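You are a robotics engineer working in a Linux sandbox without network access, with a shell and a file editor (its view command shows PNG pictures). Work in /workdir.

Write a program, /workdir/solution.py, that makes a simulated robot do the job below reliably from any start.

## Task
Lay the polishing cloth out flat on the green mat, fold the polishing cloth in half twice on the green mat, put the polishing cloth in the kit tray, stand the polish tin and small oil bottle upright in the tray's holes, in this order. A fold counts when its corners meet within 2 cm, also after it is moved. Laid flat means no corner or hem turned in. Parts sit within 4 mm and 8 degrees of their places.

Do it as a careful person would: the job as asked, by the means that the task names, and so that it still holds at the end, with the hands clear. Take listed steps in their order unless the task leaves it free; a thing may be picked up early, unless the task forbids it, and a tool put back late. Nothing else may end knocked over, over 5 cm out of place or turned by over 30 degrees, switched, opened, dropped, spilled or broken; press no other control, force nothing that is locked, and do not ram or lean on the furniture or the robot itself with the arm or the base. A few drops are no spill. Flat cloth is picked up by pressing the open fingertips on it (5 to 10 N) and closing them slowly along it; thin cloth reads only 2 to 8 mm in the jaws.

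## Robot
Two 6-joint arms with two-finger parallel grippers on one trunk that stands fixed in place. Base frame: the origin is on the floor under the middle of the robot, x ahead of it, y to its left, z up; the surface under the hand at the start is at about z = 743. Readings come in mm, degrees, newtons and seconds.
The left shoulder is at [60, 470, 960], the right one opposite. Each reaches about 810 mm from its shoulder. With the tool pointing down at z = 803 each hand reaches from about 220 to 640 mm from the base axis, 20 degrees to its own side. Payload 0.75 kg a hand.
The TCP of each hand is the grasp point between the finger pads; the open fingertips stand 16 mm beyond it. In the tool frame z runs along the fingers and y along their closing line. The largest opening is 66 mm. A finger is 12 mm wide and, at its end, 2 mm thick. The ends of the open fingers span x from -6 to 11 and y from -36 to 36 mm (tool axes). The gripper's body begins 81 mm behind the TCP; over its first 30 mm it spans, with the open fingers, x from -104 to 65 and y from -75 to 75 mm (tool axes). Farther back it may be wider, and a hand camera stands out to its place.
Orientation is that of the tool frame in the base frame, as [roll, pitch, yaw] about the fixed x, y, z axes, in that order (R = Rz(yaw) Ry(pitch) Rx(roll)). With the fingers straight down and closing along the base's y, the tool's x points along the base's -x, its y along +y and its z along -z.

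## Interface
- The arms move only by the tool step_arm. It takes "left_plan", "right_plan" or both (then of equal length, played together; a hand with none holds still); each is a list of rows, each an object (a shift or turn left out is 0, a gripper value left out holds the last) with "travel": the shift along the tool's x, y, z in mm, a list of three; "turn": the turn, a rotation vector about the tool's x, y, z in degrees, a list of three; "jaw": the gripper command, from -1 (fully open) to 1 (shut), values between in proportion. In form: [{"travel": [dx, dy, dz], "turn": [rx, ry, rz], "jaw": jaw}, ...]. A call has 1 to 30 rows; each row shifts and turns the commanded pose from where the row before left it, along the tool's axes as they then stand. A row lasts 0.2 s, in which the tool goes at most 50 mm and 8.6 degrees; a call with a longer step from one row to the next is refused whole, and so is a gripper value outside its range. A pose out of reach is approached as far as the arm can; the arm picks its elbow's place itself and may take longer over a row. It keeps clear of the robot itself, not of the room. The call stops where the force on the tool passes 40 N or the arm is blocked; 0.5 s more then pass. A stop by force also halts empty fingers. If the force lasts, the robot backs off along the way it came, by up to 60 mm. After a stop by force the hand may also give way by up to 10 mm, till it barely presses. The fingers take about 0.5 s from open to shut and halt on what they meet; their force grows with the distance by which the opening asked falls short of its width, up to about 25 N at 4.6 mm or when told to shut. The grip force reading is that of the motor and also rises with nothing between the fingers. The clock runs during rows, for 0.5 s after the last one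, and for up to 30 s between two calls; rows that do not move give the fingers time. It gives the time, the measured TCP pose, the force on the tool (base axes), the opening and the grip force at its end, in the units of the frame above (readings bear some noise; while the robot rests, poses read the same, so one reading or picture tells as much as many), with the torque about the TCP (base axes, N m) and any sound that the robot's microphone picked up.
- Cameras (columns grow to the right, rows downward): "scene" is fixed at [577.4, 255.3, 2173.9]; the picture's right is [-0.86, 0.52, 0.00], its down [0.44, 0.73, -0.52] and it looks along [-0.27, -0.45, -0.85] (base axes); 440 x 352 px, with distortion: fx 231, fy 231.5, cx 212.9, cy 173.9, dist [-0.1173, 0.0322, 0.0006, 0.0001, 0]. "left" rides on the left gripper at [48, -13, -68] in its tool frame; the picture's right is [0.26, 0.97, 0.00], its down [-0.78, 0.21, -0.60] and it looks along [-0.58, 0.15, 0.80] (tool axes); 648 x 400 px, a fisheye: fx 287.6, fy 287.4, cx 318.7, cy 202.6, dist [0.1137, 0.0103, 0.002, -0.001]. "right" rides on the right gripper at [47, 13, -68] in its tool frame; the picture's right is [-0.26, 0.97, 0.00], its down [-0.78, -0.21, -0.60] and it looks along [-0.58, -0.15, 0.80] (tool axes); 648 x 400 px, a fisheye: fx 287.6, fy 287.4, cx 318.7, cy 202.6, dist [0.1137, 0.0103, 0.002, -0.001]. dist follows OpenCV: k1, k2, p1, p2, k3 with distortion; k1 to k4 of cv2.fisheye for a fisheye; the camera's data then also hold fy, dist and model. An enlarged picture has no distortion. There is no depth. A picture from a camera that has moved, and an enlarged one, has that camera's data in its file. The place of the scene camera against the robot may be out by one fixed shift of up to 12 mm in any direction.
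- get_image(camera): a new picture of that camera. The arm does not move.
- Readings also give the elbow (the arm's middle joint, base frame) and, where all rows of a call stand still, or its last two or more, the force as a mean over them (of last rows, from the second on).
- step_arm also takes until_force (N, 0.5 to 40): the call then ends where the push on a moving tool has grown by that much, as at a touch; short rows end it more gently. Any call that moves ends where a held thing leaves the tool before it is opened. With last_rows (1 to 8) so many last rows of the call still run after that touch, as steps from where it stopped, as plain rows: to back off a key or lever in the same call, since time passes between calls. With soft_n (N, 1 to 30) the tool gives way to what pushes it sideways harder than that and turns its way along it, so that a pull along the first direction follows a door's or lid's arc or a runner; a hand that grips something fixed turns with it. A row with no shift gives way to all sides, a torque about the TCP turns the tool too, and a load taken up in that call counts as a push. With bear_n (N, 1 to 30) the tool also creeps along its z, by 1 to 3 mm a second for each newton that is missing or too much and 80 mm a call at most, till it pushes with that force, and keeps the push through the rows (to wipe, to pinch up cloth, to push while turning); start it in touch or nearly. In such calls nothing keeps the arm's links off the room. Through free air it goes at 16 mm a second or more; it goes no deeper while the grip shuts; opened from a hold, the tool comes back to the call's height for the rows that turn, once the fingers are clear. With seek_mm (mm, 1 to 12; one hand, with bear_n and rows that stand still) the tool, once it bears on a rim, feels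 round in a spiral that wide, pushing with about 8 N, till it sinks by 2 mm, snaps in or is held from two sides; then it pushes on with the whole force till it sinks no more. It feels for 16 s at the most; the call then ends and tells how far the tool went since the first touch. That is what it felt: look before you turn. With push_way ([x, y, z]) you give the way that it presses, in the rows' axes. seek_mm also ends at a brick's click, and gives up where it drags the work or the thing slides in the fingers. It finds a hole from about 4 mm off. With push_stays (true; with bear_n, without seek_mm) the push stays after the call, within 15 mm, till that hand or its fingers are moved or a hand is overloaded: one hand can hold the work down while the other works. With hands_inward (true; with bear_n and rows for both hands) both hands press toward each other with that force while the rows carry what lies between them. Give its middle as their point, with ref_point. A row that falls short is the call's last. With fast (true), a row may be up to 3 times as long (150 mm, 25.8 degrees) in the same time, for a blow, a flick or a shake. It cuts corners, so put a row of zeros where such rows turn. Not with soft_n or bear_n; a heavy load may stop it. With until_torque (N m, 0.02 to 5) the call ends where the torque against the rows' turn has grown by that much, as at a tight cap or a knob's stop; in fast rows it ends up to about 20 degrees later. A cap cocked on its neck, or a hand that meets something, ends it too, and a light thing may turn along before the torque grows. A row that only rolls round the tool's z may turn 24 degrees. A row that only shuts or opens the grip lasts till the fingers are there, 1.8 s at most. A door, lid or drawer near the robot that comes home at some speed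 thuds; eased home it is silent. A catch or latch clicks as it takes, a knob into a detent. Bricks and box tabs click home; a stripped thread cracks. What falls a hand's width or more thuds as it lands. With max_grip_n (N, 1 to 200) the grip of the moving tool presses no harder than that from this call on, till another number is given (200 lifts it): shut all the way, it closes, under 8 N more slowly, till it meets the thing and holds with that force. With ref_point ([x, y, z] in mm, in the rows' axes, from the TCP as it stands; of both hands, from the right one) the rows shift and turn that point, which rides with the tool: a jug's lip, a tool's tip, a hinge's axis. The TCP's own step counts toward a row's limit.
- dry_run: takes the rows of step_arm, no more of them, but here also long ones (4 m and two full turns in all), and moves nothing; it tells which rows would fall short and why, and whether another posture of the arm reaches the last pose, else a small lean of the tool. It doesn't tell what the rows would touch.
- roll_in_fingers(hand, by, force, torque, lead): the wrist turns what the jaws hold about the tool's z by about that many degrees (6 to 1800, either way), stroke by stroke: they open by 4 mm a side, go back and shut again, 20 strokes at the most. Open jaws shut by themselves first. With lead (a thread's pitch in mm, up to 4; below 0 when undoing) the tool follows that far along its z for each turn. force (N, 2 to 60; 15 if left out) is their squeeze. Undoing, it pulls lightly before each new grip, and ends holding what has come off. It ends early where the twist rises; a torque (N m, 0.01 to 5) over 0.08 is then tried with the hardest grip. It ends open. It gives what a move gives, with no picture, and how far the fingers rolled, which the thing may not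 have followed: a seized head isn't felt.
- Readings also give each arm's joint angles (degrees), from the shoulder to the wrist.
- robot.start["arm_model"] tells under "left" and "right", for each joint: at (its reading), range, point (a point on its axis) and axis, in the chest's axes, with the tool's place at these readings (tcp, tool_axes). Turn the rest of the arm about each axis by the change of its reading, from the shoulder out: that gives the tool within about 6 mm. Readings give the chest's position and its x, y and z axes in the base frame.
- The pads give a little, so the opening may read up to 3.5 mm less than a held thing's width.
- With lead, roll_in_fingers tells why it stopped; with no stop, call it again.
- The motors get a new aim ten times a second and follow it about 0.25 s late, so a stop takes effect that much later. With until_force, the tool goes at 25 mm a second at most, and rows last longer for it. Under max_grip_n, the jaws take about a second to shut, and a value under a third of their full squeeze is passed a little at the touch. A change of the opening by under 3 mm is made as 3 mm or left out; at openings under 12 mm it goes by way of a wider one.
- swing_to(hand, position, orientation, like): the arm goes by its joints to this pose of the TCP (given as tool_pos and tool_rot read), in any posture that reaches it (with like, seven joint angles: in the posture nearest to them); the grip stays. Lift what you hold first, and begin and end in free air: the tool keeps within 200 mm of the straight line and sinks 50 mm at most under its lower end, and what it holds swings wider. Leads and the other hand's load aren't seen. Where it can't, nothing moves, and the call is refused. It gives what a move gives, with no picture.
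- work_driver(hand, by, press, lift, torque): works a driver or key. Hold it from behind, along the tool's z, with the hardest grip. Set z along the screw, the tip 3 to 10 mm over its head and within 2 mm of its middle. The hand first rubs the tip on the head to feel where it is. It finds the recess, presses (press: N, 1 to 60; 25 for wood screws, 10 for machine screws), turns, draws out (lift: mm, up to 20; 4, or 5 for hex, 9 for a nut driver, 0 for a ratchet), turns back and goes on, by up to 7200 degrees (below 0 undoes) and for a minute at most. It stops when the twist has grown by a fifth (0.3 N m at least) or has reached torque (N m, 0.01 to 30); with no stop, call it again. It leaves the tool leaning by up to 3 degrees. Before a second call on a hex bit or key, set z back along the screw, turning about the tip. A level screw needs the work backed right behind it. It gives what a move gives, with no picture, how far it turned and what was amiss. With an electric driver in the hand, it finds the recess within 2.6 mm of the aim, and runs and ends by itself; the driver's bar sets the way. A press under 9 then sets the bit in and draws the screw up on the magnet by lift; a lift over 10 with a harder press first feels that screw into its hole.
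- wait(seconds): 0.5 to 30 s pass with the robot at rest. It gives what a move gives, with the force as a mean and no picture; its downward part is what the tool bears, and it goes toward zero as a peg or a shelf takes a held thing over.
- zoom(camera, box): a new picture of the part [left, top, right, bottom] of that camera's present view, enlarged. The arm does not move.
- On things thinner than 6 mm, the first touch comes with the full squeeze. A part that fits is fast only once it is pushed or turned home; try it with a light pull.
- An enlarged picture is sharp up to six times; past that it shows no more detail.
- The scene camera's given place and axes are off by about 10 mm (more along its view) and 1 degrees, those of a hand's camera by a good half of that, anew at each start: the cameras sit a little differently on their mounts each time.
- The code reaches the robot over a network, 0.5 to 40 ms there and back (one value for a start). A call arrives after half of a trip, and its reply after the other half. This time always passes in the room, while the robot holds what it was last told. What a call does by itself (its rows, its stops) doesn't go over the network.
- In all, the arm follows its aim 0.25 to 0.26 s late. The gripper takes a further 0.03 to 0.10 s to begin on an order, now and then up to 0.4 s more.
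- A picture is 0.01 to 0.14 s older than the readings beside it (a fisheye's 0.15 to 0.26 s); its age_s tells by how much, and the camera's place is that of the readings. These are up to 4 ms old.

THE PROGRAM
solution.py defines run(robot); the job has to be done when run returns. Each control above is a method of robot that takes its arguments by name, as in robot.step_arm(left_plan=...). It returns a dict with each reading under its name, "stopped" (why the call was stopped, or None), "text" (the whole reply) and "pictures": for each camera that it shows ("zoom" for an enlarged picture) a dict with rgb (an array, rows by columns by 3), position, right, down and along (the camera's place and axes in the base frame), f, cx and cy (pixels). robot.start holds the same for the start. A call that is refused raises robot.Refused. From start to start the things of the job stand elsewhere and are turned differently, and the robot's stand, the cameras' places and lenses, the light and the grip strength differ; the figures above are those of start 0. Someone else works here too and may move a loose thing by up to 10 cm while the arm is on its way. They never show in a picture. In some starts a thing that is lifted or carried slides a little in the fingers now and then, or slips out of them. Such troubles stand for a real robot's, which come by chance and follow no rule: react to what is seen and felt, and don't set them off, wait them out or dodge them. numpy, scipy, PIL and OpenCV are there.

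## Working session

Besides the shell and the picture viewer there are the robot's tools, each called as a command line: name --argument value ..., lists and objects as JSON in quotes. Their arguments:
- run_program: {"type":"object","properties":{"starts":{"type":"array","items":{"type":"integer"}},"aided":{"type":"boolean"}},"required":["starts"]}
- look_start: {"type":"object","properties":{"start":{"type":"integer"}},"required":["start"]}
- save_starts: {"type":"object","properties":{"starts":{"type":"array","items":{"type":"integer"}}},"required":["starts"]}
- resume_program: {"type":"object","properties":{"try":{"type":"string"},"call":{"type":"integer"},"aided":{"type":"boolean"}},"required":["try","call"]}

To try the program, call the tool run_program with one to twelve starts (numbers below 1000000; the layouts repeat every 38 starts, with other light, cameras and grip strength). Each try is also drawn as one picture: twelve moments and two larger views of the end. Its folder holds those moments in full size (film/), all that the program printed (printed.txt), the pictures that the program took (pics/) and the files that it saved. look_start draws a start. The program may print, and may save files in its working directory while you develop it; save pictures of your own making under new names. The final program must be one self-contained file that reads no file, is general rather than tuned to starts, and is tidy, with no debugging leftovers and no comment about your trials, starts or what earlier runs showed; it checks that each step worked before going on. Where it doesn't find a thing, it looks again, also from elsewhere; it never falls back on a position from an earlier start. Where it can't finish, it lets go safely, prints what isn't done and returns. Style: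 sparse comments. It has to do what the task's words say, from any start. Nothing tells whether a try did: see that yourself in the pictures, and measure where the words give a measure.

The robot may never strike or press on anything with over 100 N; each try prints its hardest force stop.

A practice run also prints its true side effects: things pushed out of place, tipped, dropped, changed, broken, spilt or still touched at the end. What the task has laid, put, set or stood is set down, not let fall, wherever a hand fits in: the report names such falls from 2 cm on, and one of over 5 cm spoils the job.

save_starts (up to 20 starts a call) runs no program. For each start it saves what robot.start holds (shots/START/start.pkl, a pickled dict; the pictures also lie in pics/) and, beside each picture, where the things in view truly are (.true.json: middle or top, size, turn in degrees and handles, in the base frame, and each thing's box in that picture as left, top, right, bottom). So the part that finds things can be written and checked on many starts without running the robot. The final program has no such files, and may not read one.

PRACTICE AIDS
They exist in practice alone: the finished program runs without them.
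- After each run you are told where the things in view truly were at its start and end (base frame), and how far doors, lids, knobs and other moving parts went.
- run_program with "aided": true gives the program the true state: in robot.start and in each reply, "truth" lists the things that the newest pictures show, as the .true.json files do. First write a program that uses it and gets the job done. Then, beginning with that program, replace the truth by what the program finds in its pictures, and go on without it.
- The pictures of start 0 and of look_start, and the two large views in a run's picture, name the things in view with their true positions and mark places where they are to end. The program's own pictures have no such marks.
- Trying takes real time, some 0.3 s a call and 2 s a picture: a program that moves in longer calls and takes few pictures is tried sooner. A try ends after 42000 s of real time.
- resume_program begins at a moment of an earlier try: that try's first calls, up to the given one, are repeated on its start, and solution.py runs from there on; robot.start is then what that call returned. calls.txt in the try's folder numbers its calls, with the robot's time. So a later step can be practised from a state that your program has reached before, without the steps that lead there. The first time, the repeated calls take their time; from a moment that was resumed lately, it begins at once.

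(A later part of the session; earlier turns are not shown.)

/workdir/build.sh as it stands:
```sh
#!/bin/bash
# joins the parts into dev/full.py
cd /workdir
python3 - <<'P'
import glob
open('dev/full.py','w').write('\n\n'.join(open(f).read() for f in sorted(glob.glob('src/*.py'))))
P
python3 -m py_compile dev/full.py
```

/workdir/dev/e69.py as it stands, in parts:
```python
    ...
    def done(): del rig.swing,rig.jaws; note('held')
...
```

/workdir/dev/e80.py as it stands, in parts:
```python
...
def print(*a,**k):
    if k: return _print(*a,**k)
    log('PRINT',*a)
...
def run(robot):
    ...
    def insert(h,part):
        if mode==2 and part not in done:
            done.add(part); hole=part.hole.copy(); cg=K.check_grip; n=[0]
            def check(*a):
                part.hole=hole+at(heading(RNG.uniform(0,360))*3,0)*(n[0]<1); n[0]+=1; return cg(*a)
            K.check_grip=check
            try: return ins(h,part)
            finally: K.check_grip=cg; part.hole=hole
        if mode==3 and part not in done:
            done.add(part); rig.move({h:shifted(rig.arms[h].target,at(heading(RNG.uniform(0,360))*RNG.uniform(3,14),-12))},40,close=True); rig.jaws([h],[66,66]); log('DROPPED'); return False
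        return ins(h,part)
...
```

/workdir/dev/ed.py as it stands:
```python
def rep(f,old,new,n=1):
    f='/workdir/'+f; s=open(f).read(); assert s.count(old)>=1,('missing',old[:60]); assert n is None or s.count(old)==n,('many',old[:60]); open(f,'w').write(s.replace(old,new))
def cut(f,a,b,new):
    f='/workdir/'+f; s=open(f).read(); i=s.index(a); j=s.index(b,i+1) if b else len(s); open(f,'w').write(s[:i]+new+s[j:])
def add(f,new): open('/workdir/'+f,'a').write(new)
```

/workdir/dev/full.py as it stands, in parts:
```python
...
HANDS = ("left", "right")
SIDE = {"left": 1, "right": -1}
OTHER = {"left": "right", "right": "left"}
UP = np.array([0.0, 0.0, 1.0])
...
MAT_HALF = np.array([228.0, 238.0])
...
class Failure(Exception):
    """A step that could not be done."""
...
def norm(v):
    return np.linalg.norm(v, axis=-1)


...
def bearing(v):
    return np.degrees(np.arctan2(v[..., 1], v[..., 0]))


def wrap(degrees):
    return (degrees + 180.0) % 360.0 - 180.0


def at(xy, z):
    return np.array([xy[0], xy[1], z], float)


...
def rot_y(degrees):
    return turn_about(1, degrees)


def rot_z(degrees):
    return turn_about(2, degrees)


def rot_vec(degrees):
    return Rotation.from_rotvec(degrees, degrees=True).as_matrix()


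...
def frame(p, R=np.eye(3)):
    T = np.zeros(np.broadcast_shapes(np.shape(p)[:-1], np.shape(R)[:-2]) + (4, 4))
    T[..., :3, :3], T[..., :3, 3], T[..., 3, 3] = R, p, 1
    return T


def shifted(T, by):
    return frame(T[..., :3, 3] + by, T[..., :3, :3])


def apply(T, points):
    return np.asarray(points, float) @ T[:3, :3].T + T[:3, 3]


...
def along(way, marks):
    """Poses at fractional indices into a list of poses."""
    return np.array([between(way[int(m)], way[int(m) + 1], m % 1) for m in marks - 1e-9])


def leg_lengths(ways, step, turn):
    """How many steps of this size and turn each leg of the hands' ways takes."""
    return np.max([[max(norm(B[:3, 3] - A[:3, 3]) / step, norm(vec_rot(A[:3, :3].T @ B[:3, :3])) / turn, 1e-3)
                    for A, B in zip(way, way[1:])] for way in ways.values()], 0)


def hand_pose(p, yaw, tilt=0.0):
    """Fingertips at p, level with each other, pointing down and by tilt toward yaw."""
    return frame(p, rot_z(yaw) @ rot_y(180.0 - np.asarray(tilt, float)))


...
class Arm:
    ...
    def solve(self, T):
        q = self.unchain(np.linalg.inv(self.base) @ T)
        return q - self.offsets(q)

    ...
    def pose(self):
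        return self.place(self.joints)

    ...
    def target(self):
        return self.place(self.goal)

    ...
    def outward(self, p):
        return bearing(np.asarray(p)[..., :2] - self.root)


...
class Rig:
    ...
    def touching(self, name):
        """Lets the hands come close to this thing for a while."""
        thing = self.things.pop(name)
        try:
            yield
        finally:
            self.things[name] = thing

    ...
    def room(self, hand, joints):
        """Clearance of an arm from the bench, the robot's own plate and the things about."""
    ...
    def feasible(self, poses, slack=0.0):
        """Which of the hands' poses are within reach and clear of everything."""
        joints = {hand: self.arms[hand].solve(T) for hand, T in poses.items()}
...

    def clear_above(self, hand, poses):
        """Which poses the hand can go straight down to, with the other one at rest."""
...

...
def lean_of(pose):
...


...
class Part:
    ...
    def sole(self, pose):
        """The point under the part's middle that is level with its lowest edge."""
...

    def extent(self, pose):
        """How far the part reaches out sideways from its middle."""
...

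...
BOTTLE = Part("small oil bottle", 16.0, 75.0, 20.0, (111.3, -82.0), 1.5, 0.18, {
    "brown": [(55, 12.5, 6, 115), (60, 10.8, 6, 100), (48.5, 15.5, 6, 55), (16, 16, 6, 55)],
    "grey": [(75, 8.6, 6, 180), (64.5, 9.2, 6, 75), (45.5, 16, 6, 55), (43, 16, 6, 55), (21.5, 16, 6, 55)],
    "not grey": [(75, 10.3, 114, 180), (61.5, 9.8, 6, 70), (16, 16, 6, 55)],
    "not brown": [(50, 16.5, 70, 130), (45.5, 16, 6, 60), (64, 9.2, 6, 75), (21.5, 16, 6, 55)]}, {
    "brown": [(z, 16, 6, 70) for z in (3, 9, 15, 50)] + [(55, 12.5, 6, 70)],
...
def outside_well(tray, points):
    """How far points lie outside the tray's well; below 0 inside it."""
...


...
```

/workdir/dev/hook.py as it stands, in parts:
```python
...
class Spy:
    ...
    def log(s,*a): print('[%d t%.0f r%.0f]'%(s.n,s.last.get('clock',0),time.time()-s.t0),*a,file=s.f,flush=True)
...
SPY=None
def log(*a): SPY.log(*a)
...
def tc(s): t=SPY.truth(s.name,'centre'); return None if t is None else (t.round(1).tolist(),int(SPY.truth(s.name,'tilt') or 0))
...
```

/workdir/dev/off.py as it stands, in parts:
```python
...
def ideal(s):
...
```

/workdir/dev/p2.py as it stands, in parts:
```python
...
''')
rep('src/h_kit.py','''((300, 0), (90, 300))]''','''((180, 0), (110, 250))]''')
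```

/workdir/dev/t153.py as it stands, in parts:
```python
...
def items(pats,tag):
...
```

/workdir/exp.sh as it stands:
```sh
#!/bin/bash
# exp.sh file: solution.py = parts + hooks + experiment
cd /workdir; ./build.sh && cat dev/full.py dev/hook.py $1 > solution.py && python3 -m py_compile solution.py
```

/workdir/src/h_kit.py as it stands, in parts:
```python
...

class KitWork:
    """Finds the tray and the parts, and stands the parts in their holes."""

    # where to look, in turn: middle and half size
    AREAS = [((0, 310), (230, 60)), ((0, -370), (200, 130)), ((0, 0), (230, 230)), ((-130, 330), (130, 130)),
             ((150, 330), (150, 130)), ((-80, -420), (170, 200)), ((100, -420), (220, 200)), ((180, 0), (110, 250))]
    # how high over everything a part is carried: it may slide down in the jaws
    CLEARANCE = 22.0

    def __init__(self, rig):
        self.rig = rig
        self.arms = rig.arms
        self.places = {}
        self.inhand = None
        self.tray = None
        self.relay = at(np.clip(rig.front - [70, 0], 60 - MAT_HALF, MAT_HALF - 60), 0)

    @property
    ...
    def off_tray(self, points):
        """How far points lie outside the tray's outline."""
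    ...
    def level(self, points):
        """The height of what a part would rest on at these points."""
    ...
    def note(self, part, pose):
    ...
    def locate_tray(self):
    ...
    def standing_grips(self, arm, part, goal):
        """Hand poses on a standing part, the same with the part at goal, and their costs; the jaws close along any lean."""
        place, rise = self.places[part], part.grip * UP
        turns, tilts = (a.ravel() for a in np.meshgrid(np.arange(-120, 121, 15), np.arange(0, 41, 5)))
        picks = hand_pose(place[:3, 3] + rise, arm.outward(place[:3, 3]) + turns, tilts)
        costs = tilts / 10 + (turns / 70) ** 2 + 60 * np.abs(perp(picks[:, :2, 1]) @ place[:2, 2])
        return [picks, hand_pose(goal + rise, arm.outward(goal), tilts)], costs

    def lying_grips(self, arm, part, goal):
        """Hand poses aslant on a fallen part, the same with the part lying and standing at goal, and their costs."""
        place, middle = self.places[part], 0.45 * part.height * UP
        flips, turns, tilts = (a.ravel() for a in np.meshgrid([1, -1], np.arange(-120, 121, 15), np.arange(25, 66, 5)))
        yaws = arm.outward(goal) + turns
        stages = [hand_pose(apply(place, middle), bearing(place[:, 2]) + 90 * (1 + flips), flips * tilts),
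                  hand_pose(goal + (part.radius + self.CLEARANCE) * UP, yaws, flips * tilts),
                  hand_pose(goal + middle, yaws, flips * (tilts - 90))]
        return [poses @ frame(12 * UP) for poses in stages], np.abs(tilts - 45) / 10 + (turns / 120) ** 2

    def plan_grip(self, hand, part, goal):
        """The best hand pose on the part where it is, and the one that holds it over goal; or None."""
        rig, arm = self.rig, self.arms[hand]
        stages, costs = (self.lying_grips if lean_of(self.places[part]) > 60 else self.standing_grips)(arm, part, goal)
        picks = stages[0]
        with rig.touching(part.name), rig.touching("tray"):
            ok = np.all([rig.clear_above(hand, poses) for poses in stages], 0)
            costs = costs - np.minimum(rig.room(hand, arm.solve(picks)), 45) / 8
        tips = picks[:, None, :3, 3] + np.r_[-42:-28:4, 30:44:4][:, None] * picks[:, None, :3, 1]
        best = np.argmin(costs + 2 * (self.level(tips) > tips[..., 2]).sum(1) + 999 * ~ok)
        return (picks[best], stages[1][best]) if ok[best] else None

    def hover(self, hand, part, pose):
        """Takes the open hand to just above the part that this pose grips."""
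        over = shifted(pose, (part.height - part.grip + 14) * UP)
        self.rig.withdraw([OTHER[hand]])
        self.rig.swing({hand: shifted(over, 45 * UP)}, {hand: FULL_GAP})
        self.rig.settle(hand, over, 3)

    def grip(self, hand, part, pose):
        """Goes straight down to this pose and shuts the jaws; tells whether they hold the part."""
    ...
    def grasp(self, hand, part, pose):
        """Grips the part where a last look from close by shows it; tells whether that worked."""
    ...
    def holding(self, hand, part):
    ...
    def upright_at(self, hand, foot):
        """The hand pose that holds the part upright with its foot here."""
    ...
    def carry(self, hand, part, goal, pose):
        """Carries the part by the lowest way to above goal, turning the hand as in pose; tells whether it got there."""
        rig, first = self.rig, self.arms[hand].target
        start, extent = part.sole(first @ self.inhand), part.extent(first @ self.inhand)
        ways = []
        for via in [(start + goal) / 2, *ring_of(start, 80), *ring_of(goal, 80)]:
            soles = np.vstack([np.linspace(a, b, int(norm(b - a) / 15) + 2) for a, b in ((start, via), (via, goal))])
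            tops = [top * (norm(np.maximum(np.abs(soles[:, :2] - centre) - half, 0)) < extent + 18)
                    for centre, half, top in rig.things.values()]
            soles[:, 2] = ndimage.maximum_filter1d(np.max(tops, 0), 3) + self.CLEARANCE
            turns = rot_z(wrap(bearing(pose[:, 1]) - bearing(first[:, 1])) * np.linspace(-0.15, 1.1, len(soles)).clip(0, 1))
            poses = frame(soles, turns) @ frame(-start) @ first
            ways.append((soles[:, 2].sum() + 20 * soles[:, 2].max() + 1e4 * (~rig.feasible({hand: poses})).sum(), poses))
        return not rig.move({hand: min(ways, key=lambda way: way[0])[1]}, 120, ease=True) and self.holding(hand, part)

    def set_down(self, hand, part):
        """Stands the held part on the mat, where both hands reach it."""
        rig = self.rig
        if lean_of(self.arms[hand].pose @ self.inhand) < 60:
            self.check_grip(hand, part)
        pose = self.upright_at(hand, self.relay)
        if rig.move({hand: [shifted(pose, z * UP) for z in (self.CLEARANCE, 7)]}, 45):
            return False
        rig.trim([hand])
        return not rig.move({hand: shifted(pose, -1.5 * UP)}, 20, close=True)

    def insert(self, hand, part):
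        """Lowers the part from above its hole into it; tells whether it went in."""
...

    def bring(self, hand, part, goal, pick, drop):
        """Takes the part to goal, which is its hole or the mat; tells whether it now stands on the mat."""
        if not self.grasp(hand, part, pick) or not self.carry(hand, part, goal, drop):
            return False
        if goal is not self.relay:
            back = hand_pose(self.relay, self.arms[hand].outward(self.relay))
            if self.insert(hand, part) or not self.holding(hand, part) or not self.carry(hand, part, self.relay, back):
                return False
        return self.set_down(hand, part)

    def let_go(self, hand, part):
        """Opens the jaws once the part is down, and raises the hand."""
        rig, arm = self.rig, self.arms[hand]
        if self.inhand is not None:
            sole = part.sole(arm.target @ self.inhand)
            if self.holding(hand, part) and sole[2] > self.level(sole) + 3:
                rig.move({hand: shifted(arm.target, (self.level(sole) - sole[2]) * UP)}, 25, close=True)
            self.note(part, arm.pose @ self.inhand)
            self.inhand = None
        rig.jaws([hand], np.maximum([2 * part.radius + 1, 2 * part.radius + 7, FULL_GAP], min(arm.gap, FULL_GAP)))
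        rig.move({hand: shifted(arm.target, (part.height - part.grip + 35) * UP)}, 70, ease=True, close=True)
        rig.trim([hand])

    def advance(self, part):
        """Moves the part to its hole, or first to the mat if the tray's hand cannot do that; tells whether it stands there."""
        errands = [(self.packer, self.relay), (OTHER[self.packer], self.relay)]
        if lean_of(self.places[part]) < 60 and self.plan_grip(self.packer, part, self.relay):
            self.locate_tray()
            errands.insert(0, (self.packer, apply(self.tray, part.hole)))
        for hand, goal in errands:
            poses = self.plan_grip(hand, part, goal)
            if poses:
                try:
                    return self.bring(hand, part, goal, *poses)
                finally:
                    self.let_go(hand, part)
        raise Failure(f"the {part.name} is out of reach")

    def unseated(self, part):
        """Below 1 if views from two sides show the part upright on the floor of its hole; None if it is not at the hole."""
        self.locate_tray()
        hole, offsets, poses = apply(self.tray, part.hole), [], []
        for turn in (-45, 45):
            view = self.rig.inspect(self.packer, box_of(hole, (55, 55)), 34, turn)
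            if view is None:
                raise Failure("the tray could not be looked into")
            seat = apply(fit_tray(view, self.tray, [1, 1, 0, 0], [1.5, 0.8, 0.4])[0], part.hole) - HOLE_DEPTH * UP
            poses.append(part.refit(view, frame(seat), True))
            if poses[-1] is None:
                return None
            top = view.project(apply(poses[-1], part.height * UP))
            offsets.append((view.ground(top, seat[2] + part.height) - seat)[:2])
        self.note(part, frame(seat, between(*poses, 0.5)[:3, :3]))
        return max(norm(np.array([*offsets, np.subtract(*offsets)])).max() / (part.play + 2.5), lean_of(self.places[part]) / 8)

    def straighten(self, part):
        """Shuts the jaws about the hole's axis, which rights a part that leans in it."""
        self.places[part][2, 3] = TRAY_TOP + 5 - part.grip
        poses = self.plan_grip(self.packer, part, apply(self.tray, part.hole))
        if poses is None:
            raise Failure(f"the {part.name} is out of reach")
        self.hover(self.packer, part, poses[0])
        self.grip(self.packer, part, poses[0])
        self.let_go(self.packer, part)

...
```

```bash
cd /workdir/dev; cat > p3.py <<'E'
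from ed import *
rep('src/h_kit.py','(part.play + 2.5)','(part.play + 4)')
cut('src/h_kit.py','    def lying_grips','    def hover','''    def lying_grips(self, arm, part, goal):
        """Hand poses on a fallen part, the same with the part lying at goal, and their costs.

        Best is a grip aslant by which it can be stood up there; failing that, it is laid down foot outward."""
        place, middle = self.places[part], 0.45 * part.height * UP
        flips, turns, tilts = (a.ravel() for a in np.meshgrid([1, -1], np.arange(-165, 181, 15), np.arange(-50, 61, 5)))
        yaws = arm.outward(goal) + turns + 90 * (1 - flips)
        picks, lying, standing = (poses @ frame(12 * UP) for poses in (
            hand_pose(apply(place, middle), bearing(place[:, 2]) + 90 * (1 + flips), flips * tilts),
            hand_pose(goal + part.radius * UP, yaws, flips * tilts), hand_pose(goal + middle, yaws, flips * (tilts - 90))))
        stands = self.rig.clear_above(arm.hand, standing) & (np.abs(arm.solve(standing) - arm.solve(lying)).max(1) < 130)
        return picks, lying, (turns / 120) ** 2 + np.where(stands, np.abs(tilts - 45), 300 + np.abs(tilts)) / 10

    def plan_grip(self, hand, part, goal):
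        """The best hand pose on the part where it is, and the one that holds it at goal; or None."""
        rig, arm = self.rig, self.arms[hand]
        with rig.touching(part.name), rig.touching("tray"):
            picks, drops, costs = (self.lying_grips if lean_of(self.places[part]) > 60 else self.standing_grips)(arm, part, goal)
            ok = rig.clear_above(hand, picks) & rig.clear_above(hand, drops) & (np.abs(arm.solve(picks) - arm.solve(drops))[:, 5] < 170)
            costs = costs - np.minimum(rig.room(hand, arm.solve(picks)), 45) / 8
        tips = picks[:, None, :3, 3] + np.r_[-42:-28:4, 30:44:4][:, None] * picks[:, None, :3, 1]
        best = np.argmin(costs + 2 * (self.level(tips) > tips[..., 2]).sum(1) + 999 * ~ok)
        return (picks[best], drops[best]) if ok[best] else None

''')
rep('src/h_kit.py','''        start, extent = part.sole(first @ self.inhand), part.extent(first @ self.inhand)
''','''        start, extent = part.sole(first @ self.inhand), part.extent(first @ self.inhand)
        swivel = self.arms[hand].outward(goal) - self.arms[hand].outward(start)
        turn = swivel + wrap(bearing(pose[:, 1]) - bearing(first[:, 1]) - swivel)
''')
rep('src/h_kit.py','''            turns = rot_z(wrap(bearing(pose[:, 1]) - bearing(first[:, 1])) * np.linspace(-0.15, 1.1, len(soles)).clip(0, 1))
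            poses = frame(soles, turns) @ frame(-start) @ first
''','''            poses = frame(soles, rot_z(turn * np.linspace(-0.15, 1.1, len(soles)).clip(0, 1))) @ frame(-start) @ first
''')
E
python3 p3.py; ../build.sh; cat > t205.py <<'E'
from off import *
import collections
rng=np.random.default_rng(0); C=collections.Counter()
for s in range(38):
    rig=ideal(s)
    if rig is None: continue
    rig.things.pop('polish tin',None); rig.things['polish tin']=(np.array([71,-313.]),np.full(2,27.5),41)
    K=KitWork(rig); K.tray=frame([-40,-385,0]); b0=rig.things.get('small oil bottle',[np.array([0,300.])])[0]
    def move(ways,*a,close=False,**k):
        for h,w in ways.items():
            way=[rig.arms[h].target,*np.reshape(w,(-1,4,4))]; n=np.ceil(leg_lengths({h:way},20,6)); T=along(way,np.concatenate([i+np.arange(1,c+1)/c for i,c in enumerate(n)]))
            J=rig.arms[h].solve(T)
            if not rig.feasible({h:T[min(2,len(T)-1):]},3).all(): raise Failure('infeasible')
            if np.abs(np.diff(J,axis=0)).max()>40: raise Failure('jump')
            rig.arms[h].goal=rig.arms[h].joints=J[-1]
    rig.move=move; K.holding=lambda *a:True; rig.trim=lambda *a:0
    for k in range(8):
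        a,b=((b0,K.relay[:2]),(K.relay[:2],np.array([71,-467.])))[k%2]; p=a+(b-a)*rng.uniform()+rng.normal(0,30,2); p[0]=max(p[0],-215)
        if abs(K.off_tray(p))<35 or abs(outside_well(K.tray,p))<35: continue
        K.note(BOTTLE,frame(at(p,K.level(p)+16),rot_z(rng.uniform(0,360))@rot_y(90))@frame(-37.5*UP)); o=[]
        for n in range(4):
            for x in rig.arms.values(): x.goal=x.solve(x.home)
            for h in('right','left'):
                P=K.plan_grip(h,BOTTLE,K.relay)
                if P: break
            else: o.append('reach'); break
            arm=rig.arms[h]; arm.goal=arm.joints=arm.solve(P[0]); K.inhand=np.linalg.inv(P[0])@K.places[BOTTLE]; rig.things.pop(BOTTLE.name); st='carry'
            try: K.carry(h,BOTTLE,K.relay,P[1]); st='set'; K.set_down(h,BOTTLE); o.append('ok'); break
            except Failure as e: o.append(st+' '+str(e))
            T=arm.target@K.inhand; K.note(BOTTLE,shifted(T,(K.level(T[:3,3])+16-T[2,3])*UP))
        C[tuple(o)]+=1
        if o[-1]!='ok': print(s,p.round(),o)
print(C)
E
timeout 500 python3 t205.py | tail -32
```

```text
33 [158. 306.] ['reach']
33 [ -85. -158.] ['set infeasible', 'set infeasible', 'set infeasible', 'set infeasible']
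33 [-113.   60.] ['set infeasible', 'set infeasible', 'set infeasible', 'set infeasible']
33 [ -53. -139.] ['set infeasible', 'set infeasible', 'set infeasible', 'set infeasible']
34 [-20.  91.] ['set infeasible', 'set infeasible', 'set infeasible', 'set infeasible']
34 [-113. -103.] ['set infeasible', 'set infeasible', 'set infeasible', 'set infeasible']
34 [121. 289.] ['set infeasible', 'set infeasible', 'set infeasible', 'set infeasible']
34 [-141.   69.] ['set infeasible', 'set infeasible', 'set infeasible', 'set infeasible']
34 [-83.  -6.] ['set infeasible', 'set infeasible', 'set infeasible', 'set infeasible']
34 [ 64. 240.] ['set infeasible', 'set infeasible', 'set infeasible', 'set infeasible']
35 [-40. 179.] ['set infeasible', 'set infeasible', 'set infeasible', 'set infeasible']
35 [ -17. -199.] ['set infeasible', 'set infeasible', 'set infeasible', 'set infeasible']
35 [ 30. 215.] ['set infeasible', 'set infeasible', 'set infeasible', 'set infeasible']
35 [  -2. -233.] ['set infeasible', 'set infeasible', 'set infeasible', 'set infeasible']
35 [-24. 261.] ['set infeasible', 'set infeasible', 'set infeasible', 'set infeasible']
35 [ -1. 205.] ['set infeasible', 'set infeasible', 'set infeasible', 'set infeasible']
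35 [-117.  105.] ['set infeasible', 'set infeasible', 'set infeasible', 'set infeasible']
36 [-88. -34.] ['set infeasible', 'set infeasible', 'set infeasible', 'set infeasible']
36 [-44. -24.] ['set infeasible', 'set infeasible', 'set infeasible', 'set infeasible']
36 [ 30. 166.] ['set infeasible', 'set infeasible', 'set infeasible', 'set infeasible']
36 [ -59. -198.] ['set infeasible', 'set infeasible', 'set infeasible', 'set infeasible']
36 [ 99. 107.] ['set infeasible', 'set infeasible', 'set infeasible', 'set infeasible']
36 [ -32. -213.] ['set infeasible', 'set infeasible', 'set infeasible', 'set infeasible']
37 [ 80. 286.] ['set infeasible', 'set infeasible', 'set infeasible', 'set infeasible']
37 [ -75. -203.] ['set infeasible', 'set infeasible', 'set infeasible', 'set infeasible']
37 [ 75. 239.] ['set infeasible', 'set infeasible', 'set infeasible', 'set infeasible']
37 [-105.    0.] ['set infeasible', 'set infeasible', 'set infeasible', 'set infeasible']
37 [-64.  96.] ['set infeasible', 'set infeasible', 'set infeasible', 'set infeasible']
37 [-34. -65.] ['set infeasible', 'set infeasible', 'set infeasible', 'set infeasible']
37 [  3. 219.] ['set infeasible', 'set infeasible', 'set infeasible', 'set infeasible']
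37 [ -19. -155.] ['set infeasible', 'set infeasible', 'set infeasible', 'set infeasible']
Counter({('set infeasible', 'set infeasible', 'set infeasible', 'set infeasible'): 221, ('reach',): 2})
```

```bash
cd /workdir/dev; cat > p4.py <<'E'
from ed import *
rep('src/h_kit.py','failing that, it is laid down foot outward."""','failing that, it is laid down handier."""')
rep('src/h_kit.py','''        stands = self.rig.clear_above(arm.hand, standing) & (np.abs(arm.solve(standing) - arm.solve(lying)).max(1) < 130)
        return picks, lying, (turns / 120) ** 2 + np.where(stands, np.abs(tilts - 45), 300 + np.abs(tilts)) / 10
''','''        stands = (self.rig.clear_above(arm.hand, np.array([lying, standing])).all(0)
                  & (np.abs(arm.solve(standing) - arm.solve(lying)).max(1) < 130))
        handy = np.minimum(((turns[:, None] == turns) & stands).sum(1), 8)
        return picks, lying, np.where(stands, np.abs(tilts - 45) / 10, 40 + np.abs(tilts) / 10 - 2 * handy)
''')
E
python3 p4.py; ../build.sh; timeout 500 python3 t205.py | tail -22 | cut -c1-600
```

```text
0 [-105.  137.] ['set infeasible', 'set infeasible', 'set infeasible', 'set infeasible']
0 [-130.   54.] ['set infeasible', 'set infeasible', 'set infeasible', 'set infeasible']
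0 [-202.   11.] ['set infeasible', 'set infeasible', 'set infeasible', 'set infeasible']
0 [-77. 233.] ['set infeasible', 'set infeasible', 'set infeasible', 'set infeasible']
0 [ -51. -145.] ['set infeasible', 'set infeasible', 'set infeasible', 'set infeasible']
0 [-75. 117.] ['set infeasible', 'set infeasible', 'set infeasible', 'set infeasible']Traceback (most recent call last):
  File "/workdir/dev/t205.py", line 24, in <module>
    P=K.plan_grip(h,BOTTLE,K.relay)
  File "/workdir/dev/full.py", line 1922, in plan_grip
    picks, drops, costs = (self.lying_grips if lean_of(self.places[part]) > 60 else self.standing_grips)(arm, part, goal)
    ^^^^^^^^^^^^^^^^^^^
ValueError: not enough values to unpack (expected 3, got 2)
```

```bash
cd /workdir/dev; cat > p5.py <<'E'
from ed import *
rep('src/h_kit.py','return [picks, hand_pose(goal + rise, arm.outward(goal), tilts)], costs','return picks, hand_pose(goal + rise, arm.outward(goal), tilts), costs')
E
python3 p5.py; ../build.sh; cat > t206.py <<'E'
from off import *
for s,dy in ((0,0),(0,-130),(1,0),(1,-130)):
    rig=ideal(s); K=KitWork(rig); arm=rig.arms['right']; goal=K.relay+[0,dy,0]; print(s,goal,norm(goal[:2]-arm.root))
    for f in(1,-1):
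      o=[]
      for turn in range(-165,181,15):
        tilts=np.arange(-10,81,5); y=arm.outward(goal)+turn+90*(1-f)
        L=hand_pose(goal+16*UP,y,f*tilts)@frame(12*UP); S=hand_pose(goal+34*UP,y,f*(tilts-90))@frame(12*UP)
        ok=rig.clear_above('right',L)&rig.clear_above('right',S); d=np.abs(arm.solve(L)-arm.solve(S)).max(1)
        if ok.any(): o.append('%d:%d..%d(%d)'%(turn,tilts[ok].min(),tilts[ok].max(),d[ok].min()))
      print(' ',f,*o)
E
python3 t206.py
```

```text
0 [-133.   19.    0.] 557.584074378026
  1 -90:45..45(87) 90:45..45(87)
  -1
0 [-133. -111.    0.] 453.43136195018536
  1 -120:45..50(94) -105:45..50(91) -90:45..50(91) -75:45..50(93) -60:45..50(99) -45:45..45(111) 45:45..50(111) 60:45..50(99) 75:45..50(93) 90:45..50(91) 105:45..50(91) 120:45..50(94) 135:45..45(108)
  -1 -135:30..35(117) -120:30..35(102) -105:30..35(94) -90:30..35(89) -75:30..35(87) -60:30..35(87) 60:30..35(87) 75:30..35(87) 90:30..35(89) 105:35..35(94) 120:35..35(102) 135:35..35(117)
1 [-33. -81.   0.] 557.584074378026
  1 -90:45..45(87) 90:45..45(87)
  -1
1 [ -33. -211.    0.] 453.43136195018536
  1 -45:45..45(111) 135:45..45(108)
  -1 -60:30..35(87) 135:35..35(117)
```

```bash
cd /workdir/dev; cat > p6.py <<'E'
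from ed import *
f='src/h_kit.py'
rep(f,'''        self.relay = at(np.clip(rig.front - [70, 0], 60 - MAT_HALF, MAT_HALF - 60), 0)
''','''        self.relay = self.mat_spot(0)

    def mat_spot(self, aside):
        return at(np.clip(self.rig.front + [-70, aside], 60 - MAT_HALF, MAT_HALF - 60), 0)
''')
cut(f,'    def plan_grip','    def hover','''    def plan_grip(self, hand, part, goal):
        """The best way for this hand to grip the part and hold it at goal; or None."""
        rig, arm = self.rig, self.arms[hand]
        with rig.touching(part.name):
            picks, drops, costs = (self.lying_grips if lean_of(self.places[part]) > 60 else self.standing_grips)(arm, part, goal)
            with rig.touching("tray"):
                ok = rig.clear_above(hand, np.array([picks, drops])).all(0)
                costs = costs - np.minimum(rig.room(hand, arm.solve(picks)), 45) / 8
        ok &= np.abs(arm.solve(picks) - arm.solve(drops))[:, 5] < 170
        tips = picks[:, None, :3, 3] + np.r_[-42:-28:4, 30:44:4][:, None] * picks[:, None, :3, 1]
        best = np.argmin(costs + 2 * (self.level(tips) > tips[..., 2]).sum(1) + 999 * ~ok)
        return Errand(costs[best], hand, goal, picks[best], drops[best]) if ok[best] else None

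''')
rep(f,'''class KitWork:''','''Errand = collections.namedtuple("Errand", "cost hand goal pick drop")


class KitWork:''')
cut(f,'    def set_down','        rig = self.rig\n','''    def set_down(self, hand, part, spot):
        """Stands the held part on the mat."""
''')
rep(f,'self.upright_at(hand, self.relay)','self.upright_at(hand, spot)')
cut(f,'    def bring','    def let_go','''    def bring(self, part, errand):
        """Takes the part to its hole or to the mat; tells whether it now stands on the mat."""
        _, hand, goal, pick, drop = errand
        if not self.grasp(hand, part, pick) or not self.carry(hand, part, goal, drop):
            return False
        if self.off_tray(goal) < 0:
            goal, drop = self.relay, hand_pose(self.relay, self.arms[hand].outward(self.relay))
            if self.insert(hand, part) or not self.holding(hand, part) or not self.carry(hand, part, goal, drop):
                return False
        return self.set_down(hand, part, goal)

''')
cut(f,'    def advance','    def unseated','''    def next_errand(self, part):
        """A fallen part is stood up, a far one is passed over by way of the mat, a near one goes to its hole."""
        if lean_of(self.places[part]) > 60:
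            errands = [self.plan_grip(hand, part, self.mat_spot(110 * SIDE[hand])) for hand in HANDS]
            return min(filter(None, errands), key=lambda errand: errand.cost, default=None)
        errand = self.plan_grip(self.packer, part, self.relay)
        if errand is None:
            return self.plan_grip(OTHER[self.packer], part, self.relay)
        self.locate_tray()
        return self.plan_grip(self.packer, part, apply(self.tray, part.hole)) or errand

    def advance(self, part):
        """Takes the part one step on; tells whether it now stands on the mat."""
        errand = self.next_errand(part)
        if errand is None:
            raise Failure(f"the {part.name} is out of reach")
        try:
            return self.bring(part, errand)
        finally:
            self.let_go(errand.hand, part)

''')
rep(f,'''        poses = self.plan_grip(self.packer, part, apply(self.tray, part.hole))
        if poses is None:
            raise Failure(f"the {part.name} is out of reach")
        self.hover(self.packer, part, poses[0])
        self.grip(self.packer, part, poses[0])
''','''        errand = self.plan_grip(self.packer, part, apply(self.tray, part.hole))
        if errand is None:
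            raise Failure(f"the {part.name} is out of reach")
        self.hover(self.packer, part, errand.pick)
        self.grip(self.packer, part, errand.pick)
''')
rep('dev/t205.py','''            for h in('right','left'):
                P=K.plan_grip(h,BOTTLE,K.relay)
                if P: break
            else: o.append('reach'); break
''','''            E=K.next_errand(BOTTLE)
            if E is None: o.append('reach'); break
            h,P=E.hand,(E.pick,E.drop); o.append('A' if E.cost<10 else 'B')
''')
rep('dev/t205.py',"K.carry(h,BOTTLE,K.relay,P[1]); st='set'; K.set_down(h,BOTTLE)","K.carry(h,BOTTLE,E.goal,P[1]); st='set'; K.set_down(h,BOTTLE,E.goal)")
rep('dev/t205.py',"if not rig.feasible","if not close and not rig.feasible")
rep('dev/t205.py',"o.append(st+' '+str(e))","o.append(st+str(e)[0])")
rep('dev/t205.py',"C[tuple(o)]","C[' '.join(o)]")
E
python3 p6.py; ../build.sh; timeout 550 python3 t205.py | tail -22 | cut -c1-700
```

```text
Traceback (most recent call last):
  File "/workdir/dev/t205.py", line 27, in <module>
    try: K.carry(h,BOTTLE,E.goal,P[1]); st='set'; K.set_down(h,BOTTLE,E.goal); o.append('ok'); break
                                                  ~~~~~~~~~~^^^^^^^^^^^^^^^^^
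  File "/workdir/dev/full.py", line 2008, in set_down
    return not rig.move({hand: shifted(pose, -1.5 * UP)}, 20, close=True)
               ~~~~~~~~^^^^^^^^^^^^^^^^^^^^^^^^^^^^^^^^^^^^^^^^^^^^^^^^^^
  File "/workdir/dev/t205.py", line 14, in move
    if np.abs(np.diff(J,axis=0)).max()>40: raise Failure('jump')
       ~~~~~~~~~~~~~~~~~~~~~~~~~~~~~^^
ValueError: zero-size array to reduction operation maximum which has no identity
```

```bash
cd /workdir/dev; sed -i 's/np.abs(np.diff(J,axis=0)).max()>40/np.abs(np.diff(J,axis=0)).max(initial=0)>40/' t205.py; timeout 550 python3 t205.py | tail -16 | cut -c1-700
```

```text
27 [-97. -55.] ['A', 'carryi', 'A', 'carryi', 'A', 'carryi', 'A', 'carryi']
28 [ 68. 294.] ['A', 'carryi', 'A', 'carryi', 'A', 'carryi', 'A', 'carryi']
28 [ 38. 232.] ['A', 'carryi', 'A', 'carryi', 'A', 'carryi', 'A', 'carryi']
30 [ -27. -156.] ['A', 'carryi', 'A', 'carryi', 'A', 'carryi', 'A', 'carryi']
31 [-43.  85.] ['A', 'carryi', 'A', 'carryi', 'A', 'carryi', 'A', 'carryi']
32 [ -4. 280.] ['A', 'carryi', 'A', 'carryi', 'A', 'carryi', 'A', 'carryi']
32 [ -0. 262.] ['A', 'carryi', 'A', 'carryi', 'A', 'carryi', 'A', 'carryi']
32 [-87.  30.] ['A', 'carryi', 'A', 'carryi', 'A', 'carryi', 'A', 'carryi']
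33 [158. 306.] ['reach']
34 [-141.   69.] ['A', 'carryi', 'A', 'carryi', 'A', 'carryi', 'A', 'carryi']
34 [ 64. 240.] ['A', 'carryi', 'A', 'carryi', 'A', 'carryi', 'A', 'carryi']
36 [ -32. -213.] ['A', 'carryi', 'A', 'carryi', 'A', 'carryi', 'A', 'carryi']
37 [-64.  96.] ['A', 'carryi', 'A', 'carryi', 'A', 'carryi', 'A', 'carryi']
37 [  3. 219.] ['A', 'carryi', 'A', 'carryi', 'A', 'carryi', 'A', 'carryi']
37 [ -19. -155.] ['A', 'carryi', 'A', 'carryi', 'A', 'carryi', 'A', 'carryi']
Counter({'A ok': 133, 'A carryi A carryi A carryi A carryi': 44, 'B seti A ok': 42, 'reach': 2, 'B carryi B carryi B carryi B carryi': 1, 'A carryi A ok': 1})
```

```bash
cd /workdir/dev; cat > p7.py <<'E'
from ed import *
f='src/h_kit.py'
rep(f,'''        swivel = self.arms[hand].outward(goal) - self.arms[hand].outward(start)
        turn = swivel + wrap(bearing(pose[:, 1]) - bearing(first[:, 1]) - swivel)
''','''        turn = wrap(bearing(pose[:, 1]) - bearing(first[:, 1]))
''')
rep(f,'''                ok = rig.clear_above(hand, np.array([picks, drops])).all(0)
''','''                turns = wrap(bearing(drops[..., 1]) - bearing(picks[..., 1]))
                ok = np.all([rig.clear_above(hand, frame((picks + share * (drops - picks))[:, :3, 3], rot_z(share * turns) @ picks[:, :3, :3]))
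                             for share in np.linspace(0, 1, 5)], 0)
''')
rep(f,'''        ok &= np.abs(arm.solve(picks) - arm.solve(drops))[:, 5] < 170
''','''        ok &= np.abs(arm.solve(picks) - arm.solve(drops))[:, 5] < 200
''')
E
python3 p7.py; ../build.sh; timeout 550 python3 t205.py | tail -8 | cut -c1-700
```

```text
25 [ -19. -155.] ['B', 'seti', 'A', 'carryi', 'A', 'carryi', 'A', 'carryi']
27 [  70. -405.] ['reach']
28 [-71.  57.] ['A', 'carryi', 'A', 'carryi', 'A', 'carryi', 'A', 'carryi']
33 [158. 306.] ['reach']
34 [ 64. 240.] ['A', 'carryi', 'A', 'carryi', 'A', 'carryi', 'A', 'carryi']
36 [ -32. -213.] ['B', 'seti', 'A', 'carryi', 'A', 'carryi', 'A', 'carryi']
37 [-64.  96.] ['A', 'carryi', 'A', 'carryi', 'A', 'carryi', 'A', 'carryi']
Counter({'A ok': 159, 'B seti A ok': 38, 'A carryi A carryi A carryi A carryi': 15, 'reach': 5, 'B seti A carryi A carryi A carryi': 3, 'B seti A carryi A ok': 2, 'B carryi B seti A ok': 1})
```

```bash
cd /workdir/dev; sed -i "s/raise Failure('infeasible')/DBG and print('m',rig.arms[h].margin(T).min().round(),J[np.argmin(rig.arms[h].margin(T))].round(),'r',rig.room(h,J).min().round(),np.argmin(rig.room(h,J)),len(J),'a',rig.apart({h:J}).min().round()); raise Failure('infeasible')/; s/st='carry'/st='carry'; DBG=n==3/; s/st='set';/st='set'; DBG=0;/" t205.py; timeout 550 python3 t205.py | grep "^m" | head
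```

```text
m -6.0 [ 55.  36.  99.   4.  16. 174.] r 25.0 26 39 a 297.0
m -9.0 [ 58.  39.  91.   2.  19. 177.] r 22.0 19 39 a 272.0
m -8.0 [ 55.  36.  98.   3.  16. 176.] r 19.0 23 39 a 285.0
m -12.0 [ 54.  35. 101.   0.  14. 180.] r 32.0 0 39 a 299.0
m -8.0 [  57.   40.   90.   -2.   20. -176.] r 32.0 0 33 a 271.0
m -4.0 [ 56.  37.  96.   5.  17. 172.] r 26.0 22 33 a 295.0
m -8.0 [  59.   39.   91.   -3.   19. -176.] r 24.0 0 29 a 243.0
m -5.0 [  52.   35.  101.   -5.   14. -173.] r 32.0 0 30 a 284.0
m -4.0 [ 52.  35. 101.   6.  14. 172.] r 32.0 0 35 a 268.0
m -7.0 [  52.   35.  100.   -3.   15. -175.] r 32.0 0 29 a 312.0
```

```bash
cd /workdir/dev; python3 - <<'E'
from ed import *
f='src/h_kit.py'
rep(f,'''        ok &= np.abs(arm.solve(picks) - arm.solve(drops))[:, 5] < 200
''','')
rep(f,'np.linspace(0, 1, 5)], 0)','np.linspace(0, 1, 17)], 0)')
E
../build.sh; time timeout 570 python3 t205.py | tail -8 | cut -c1-500
```

```text
2 [  78. -399.] ['reach']
3 [  72. -422.] ['reach']
3 [-176.   83.] ['reach']
27 [  70. -405.] ['reach']
33 [158. 306.] ['reach']
Counter({'A ok': 173, 'B seti A ok': 45, 'reach': 5})
real	3m54.446s
user	3m50.253s
sys	0m4.308s
```

```bash
cd /workdir/dev; python3 - <<'E'
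from ed import *
f='src/h_kit.py'
rep(f,'''        if rig.move({hand: [shifted(pose, z * UP) for z in (self.CLEARANCE, 7)]}, 45):''','''        if not rig.feasible({hand: pose}, slack=2) or rig.move({hand: [shifted(pose, z * UP) for z in (self.CLEARANCE, 7)]}, 45):''')
rep(f,'"""Stands the held part on the mat."""','"""Stands the held part on the mat; tells whether that could be done."""')
cut('dev/e80.py','        if mode==2 and part not in done:','        if mode==3','''        if mode==2 and part is BOTTLE and part not in done:
            done.add(part); r=ins(h,part); arm=rig.arms[h]; c=apply(K.tray,part.hole)-5*UP
            rig.move({h:frame(c+3.5*UP,rot_vec(-15*arm.target[:3,1]))@frame(-c)@arm.target},20,close=True,rest=2); SPY.get_image(camera='scene'); log('WEDGED',tc(part)); return r
''')
E
cd ..; ./exp.sh dev/e80.py
```

```text
(no output)
```

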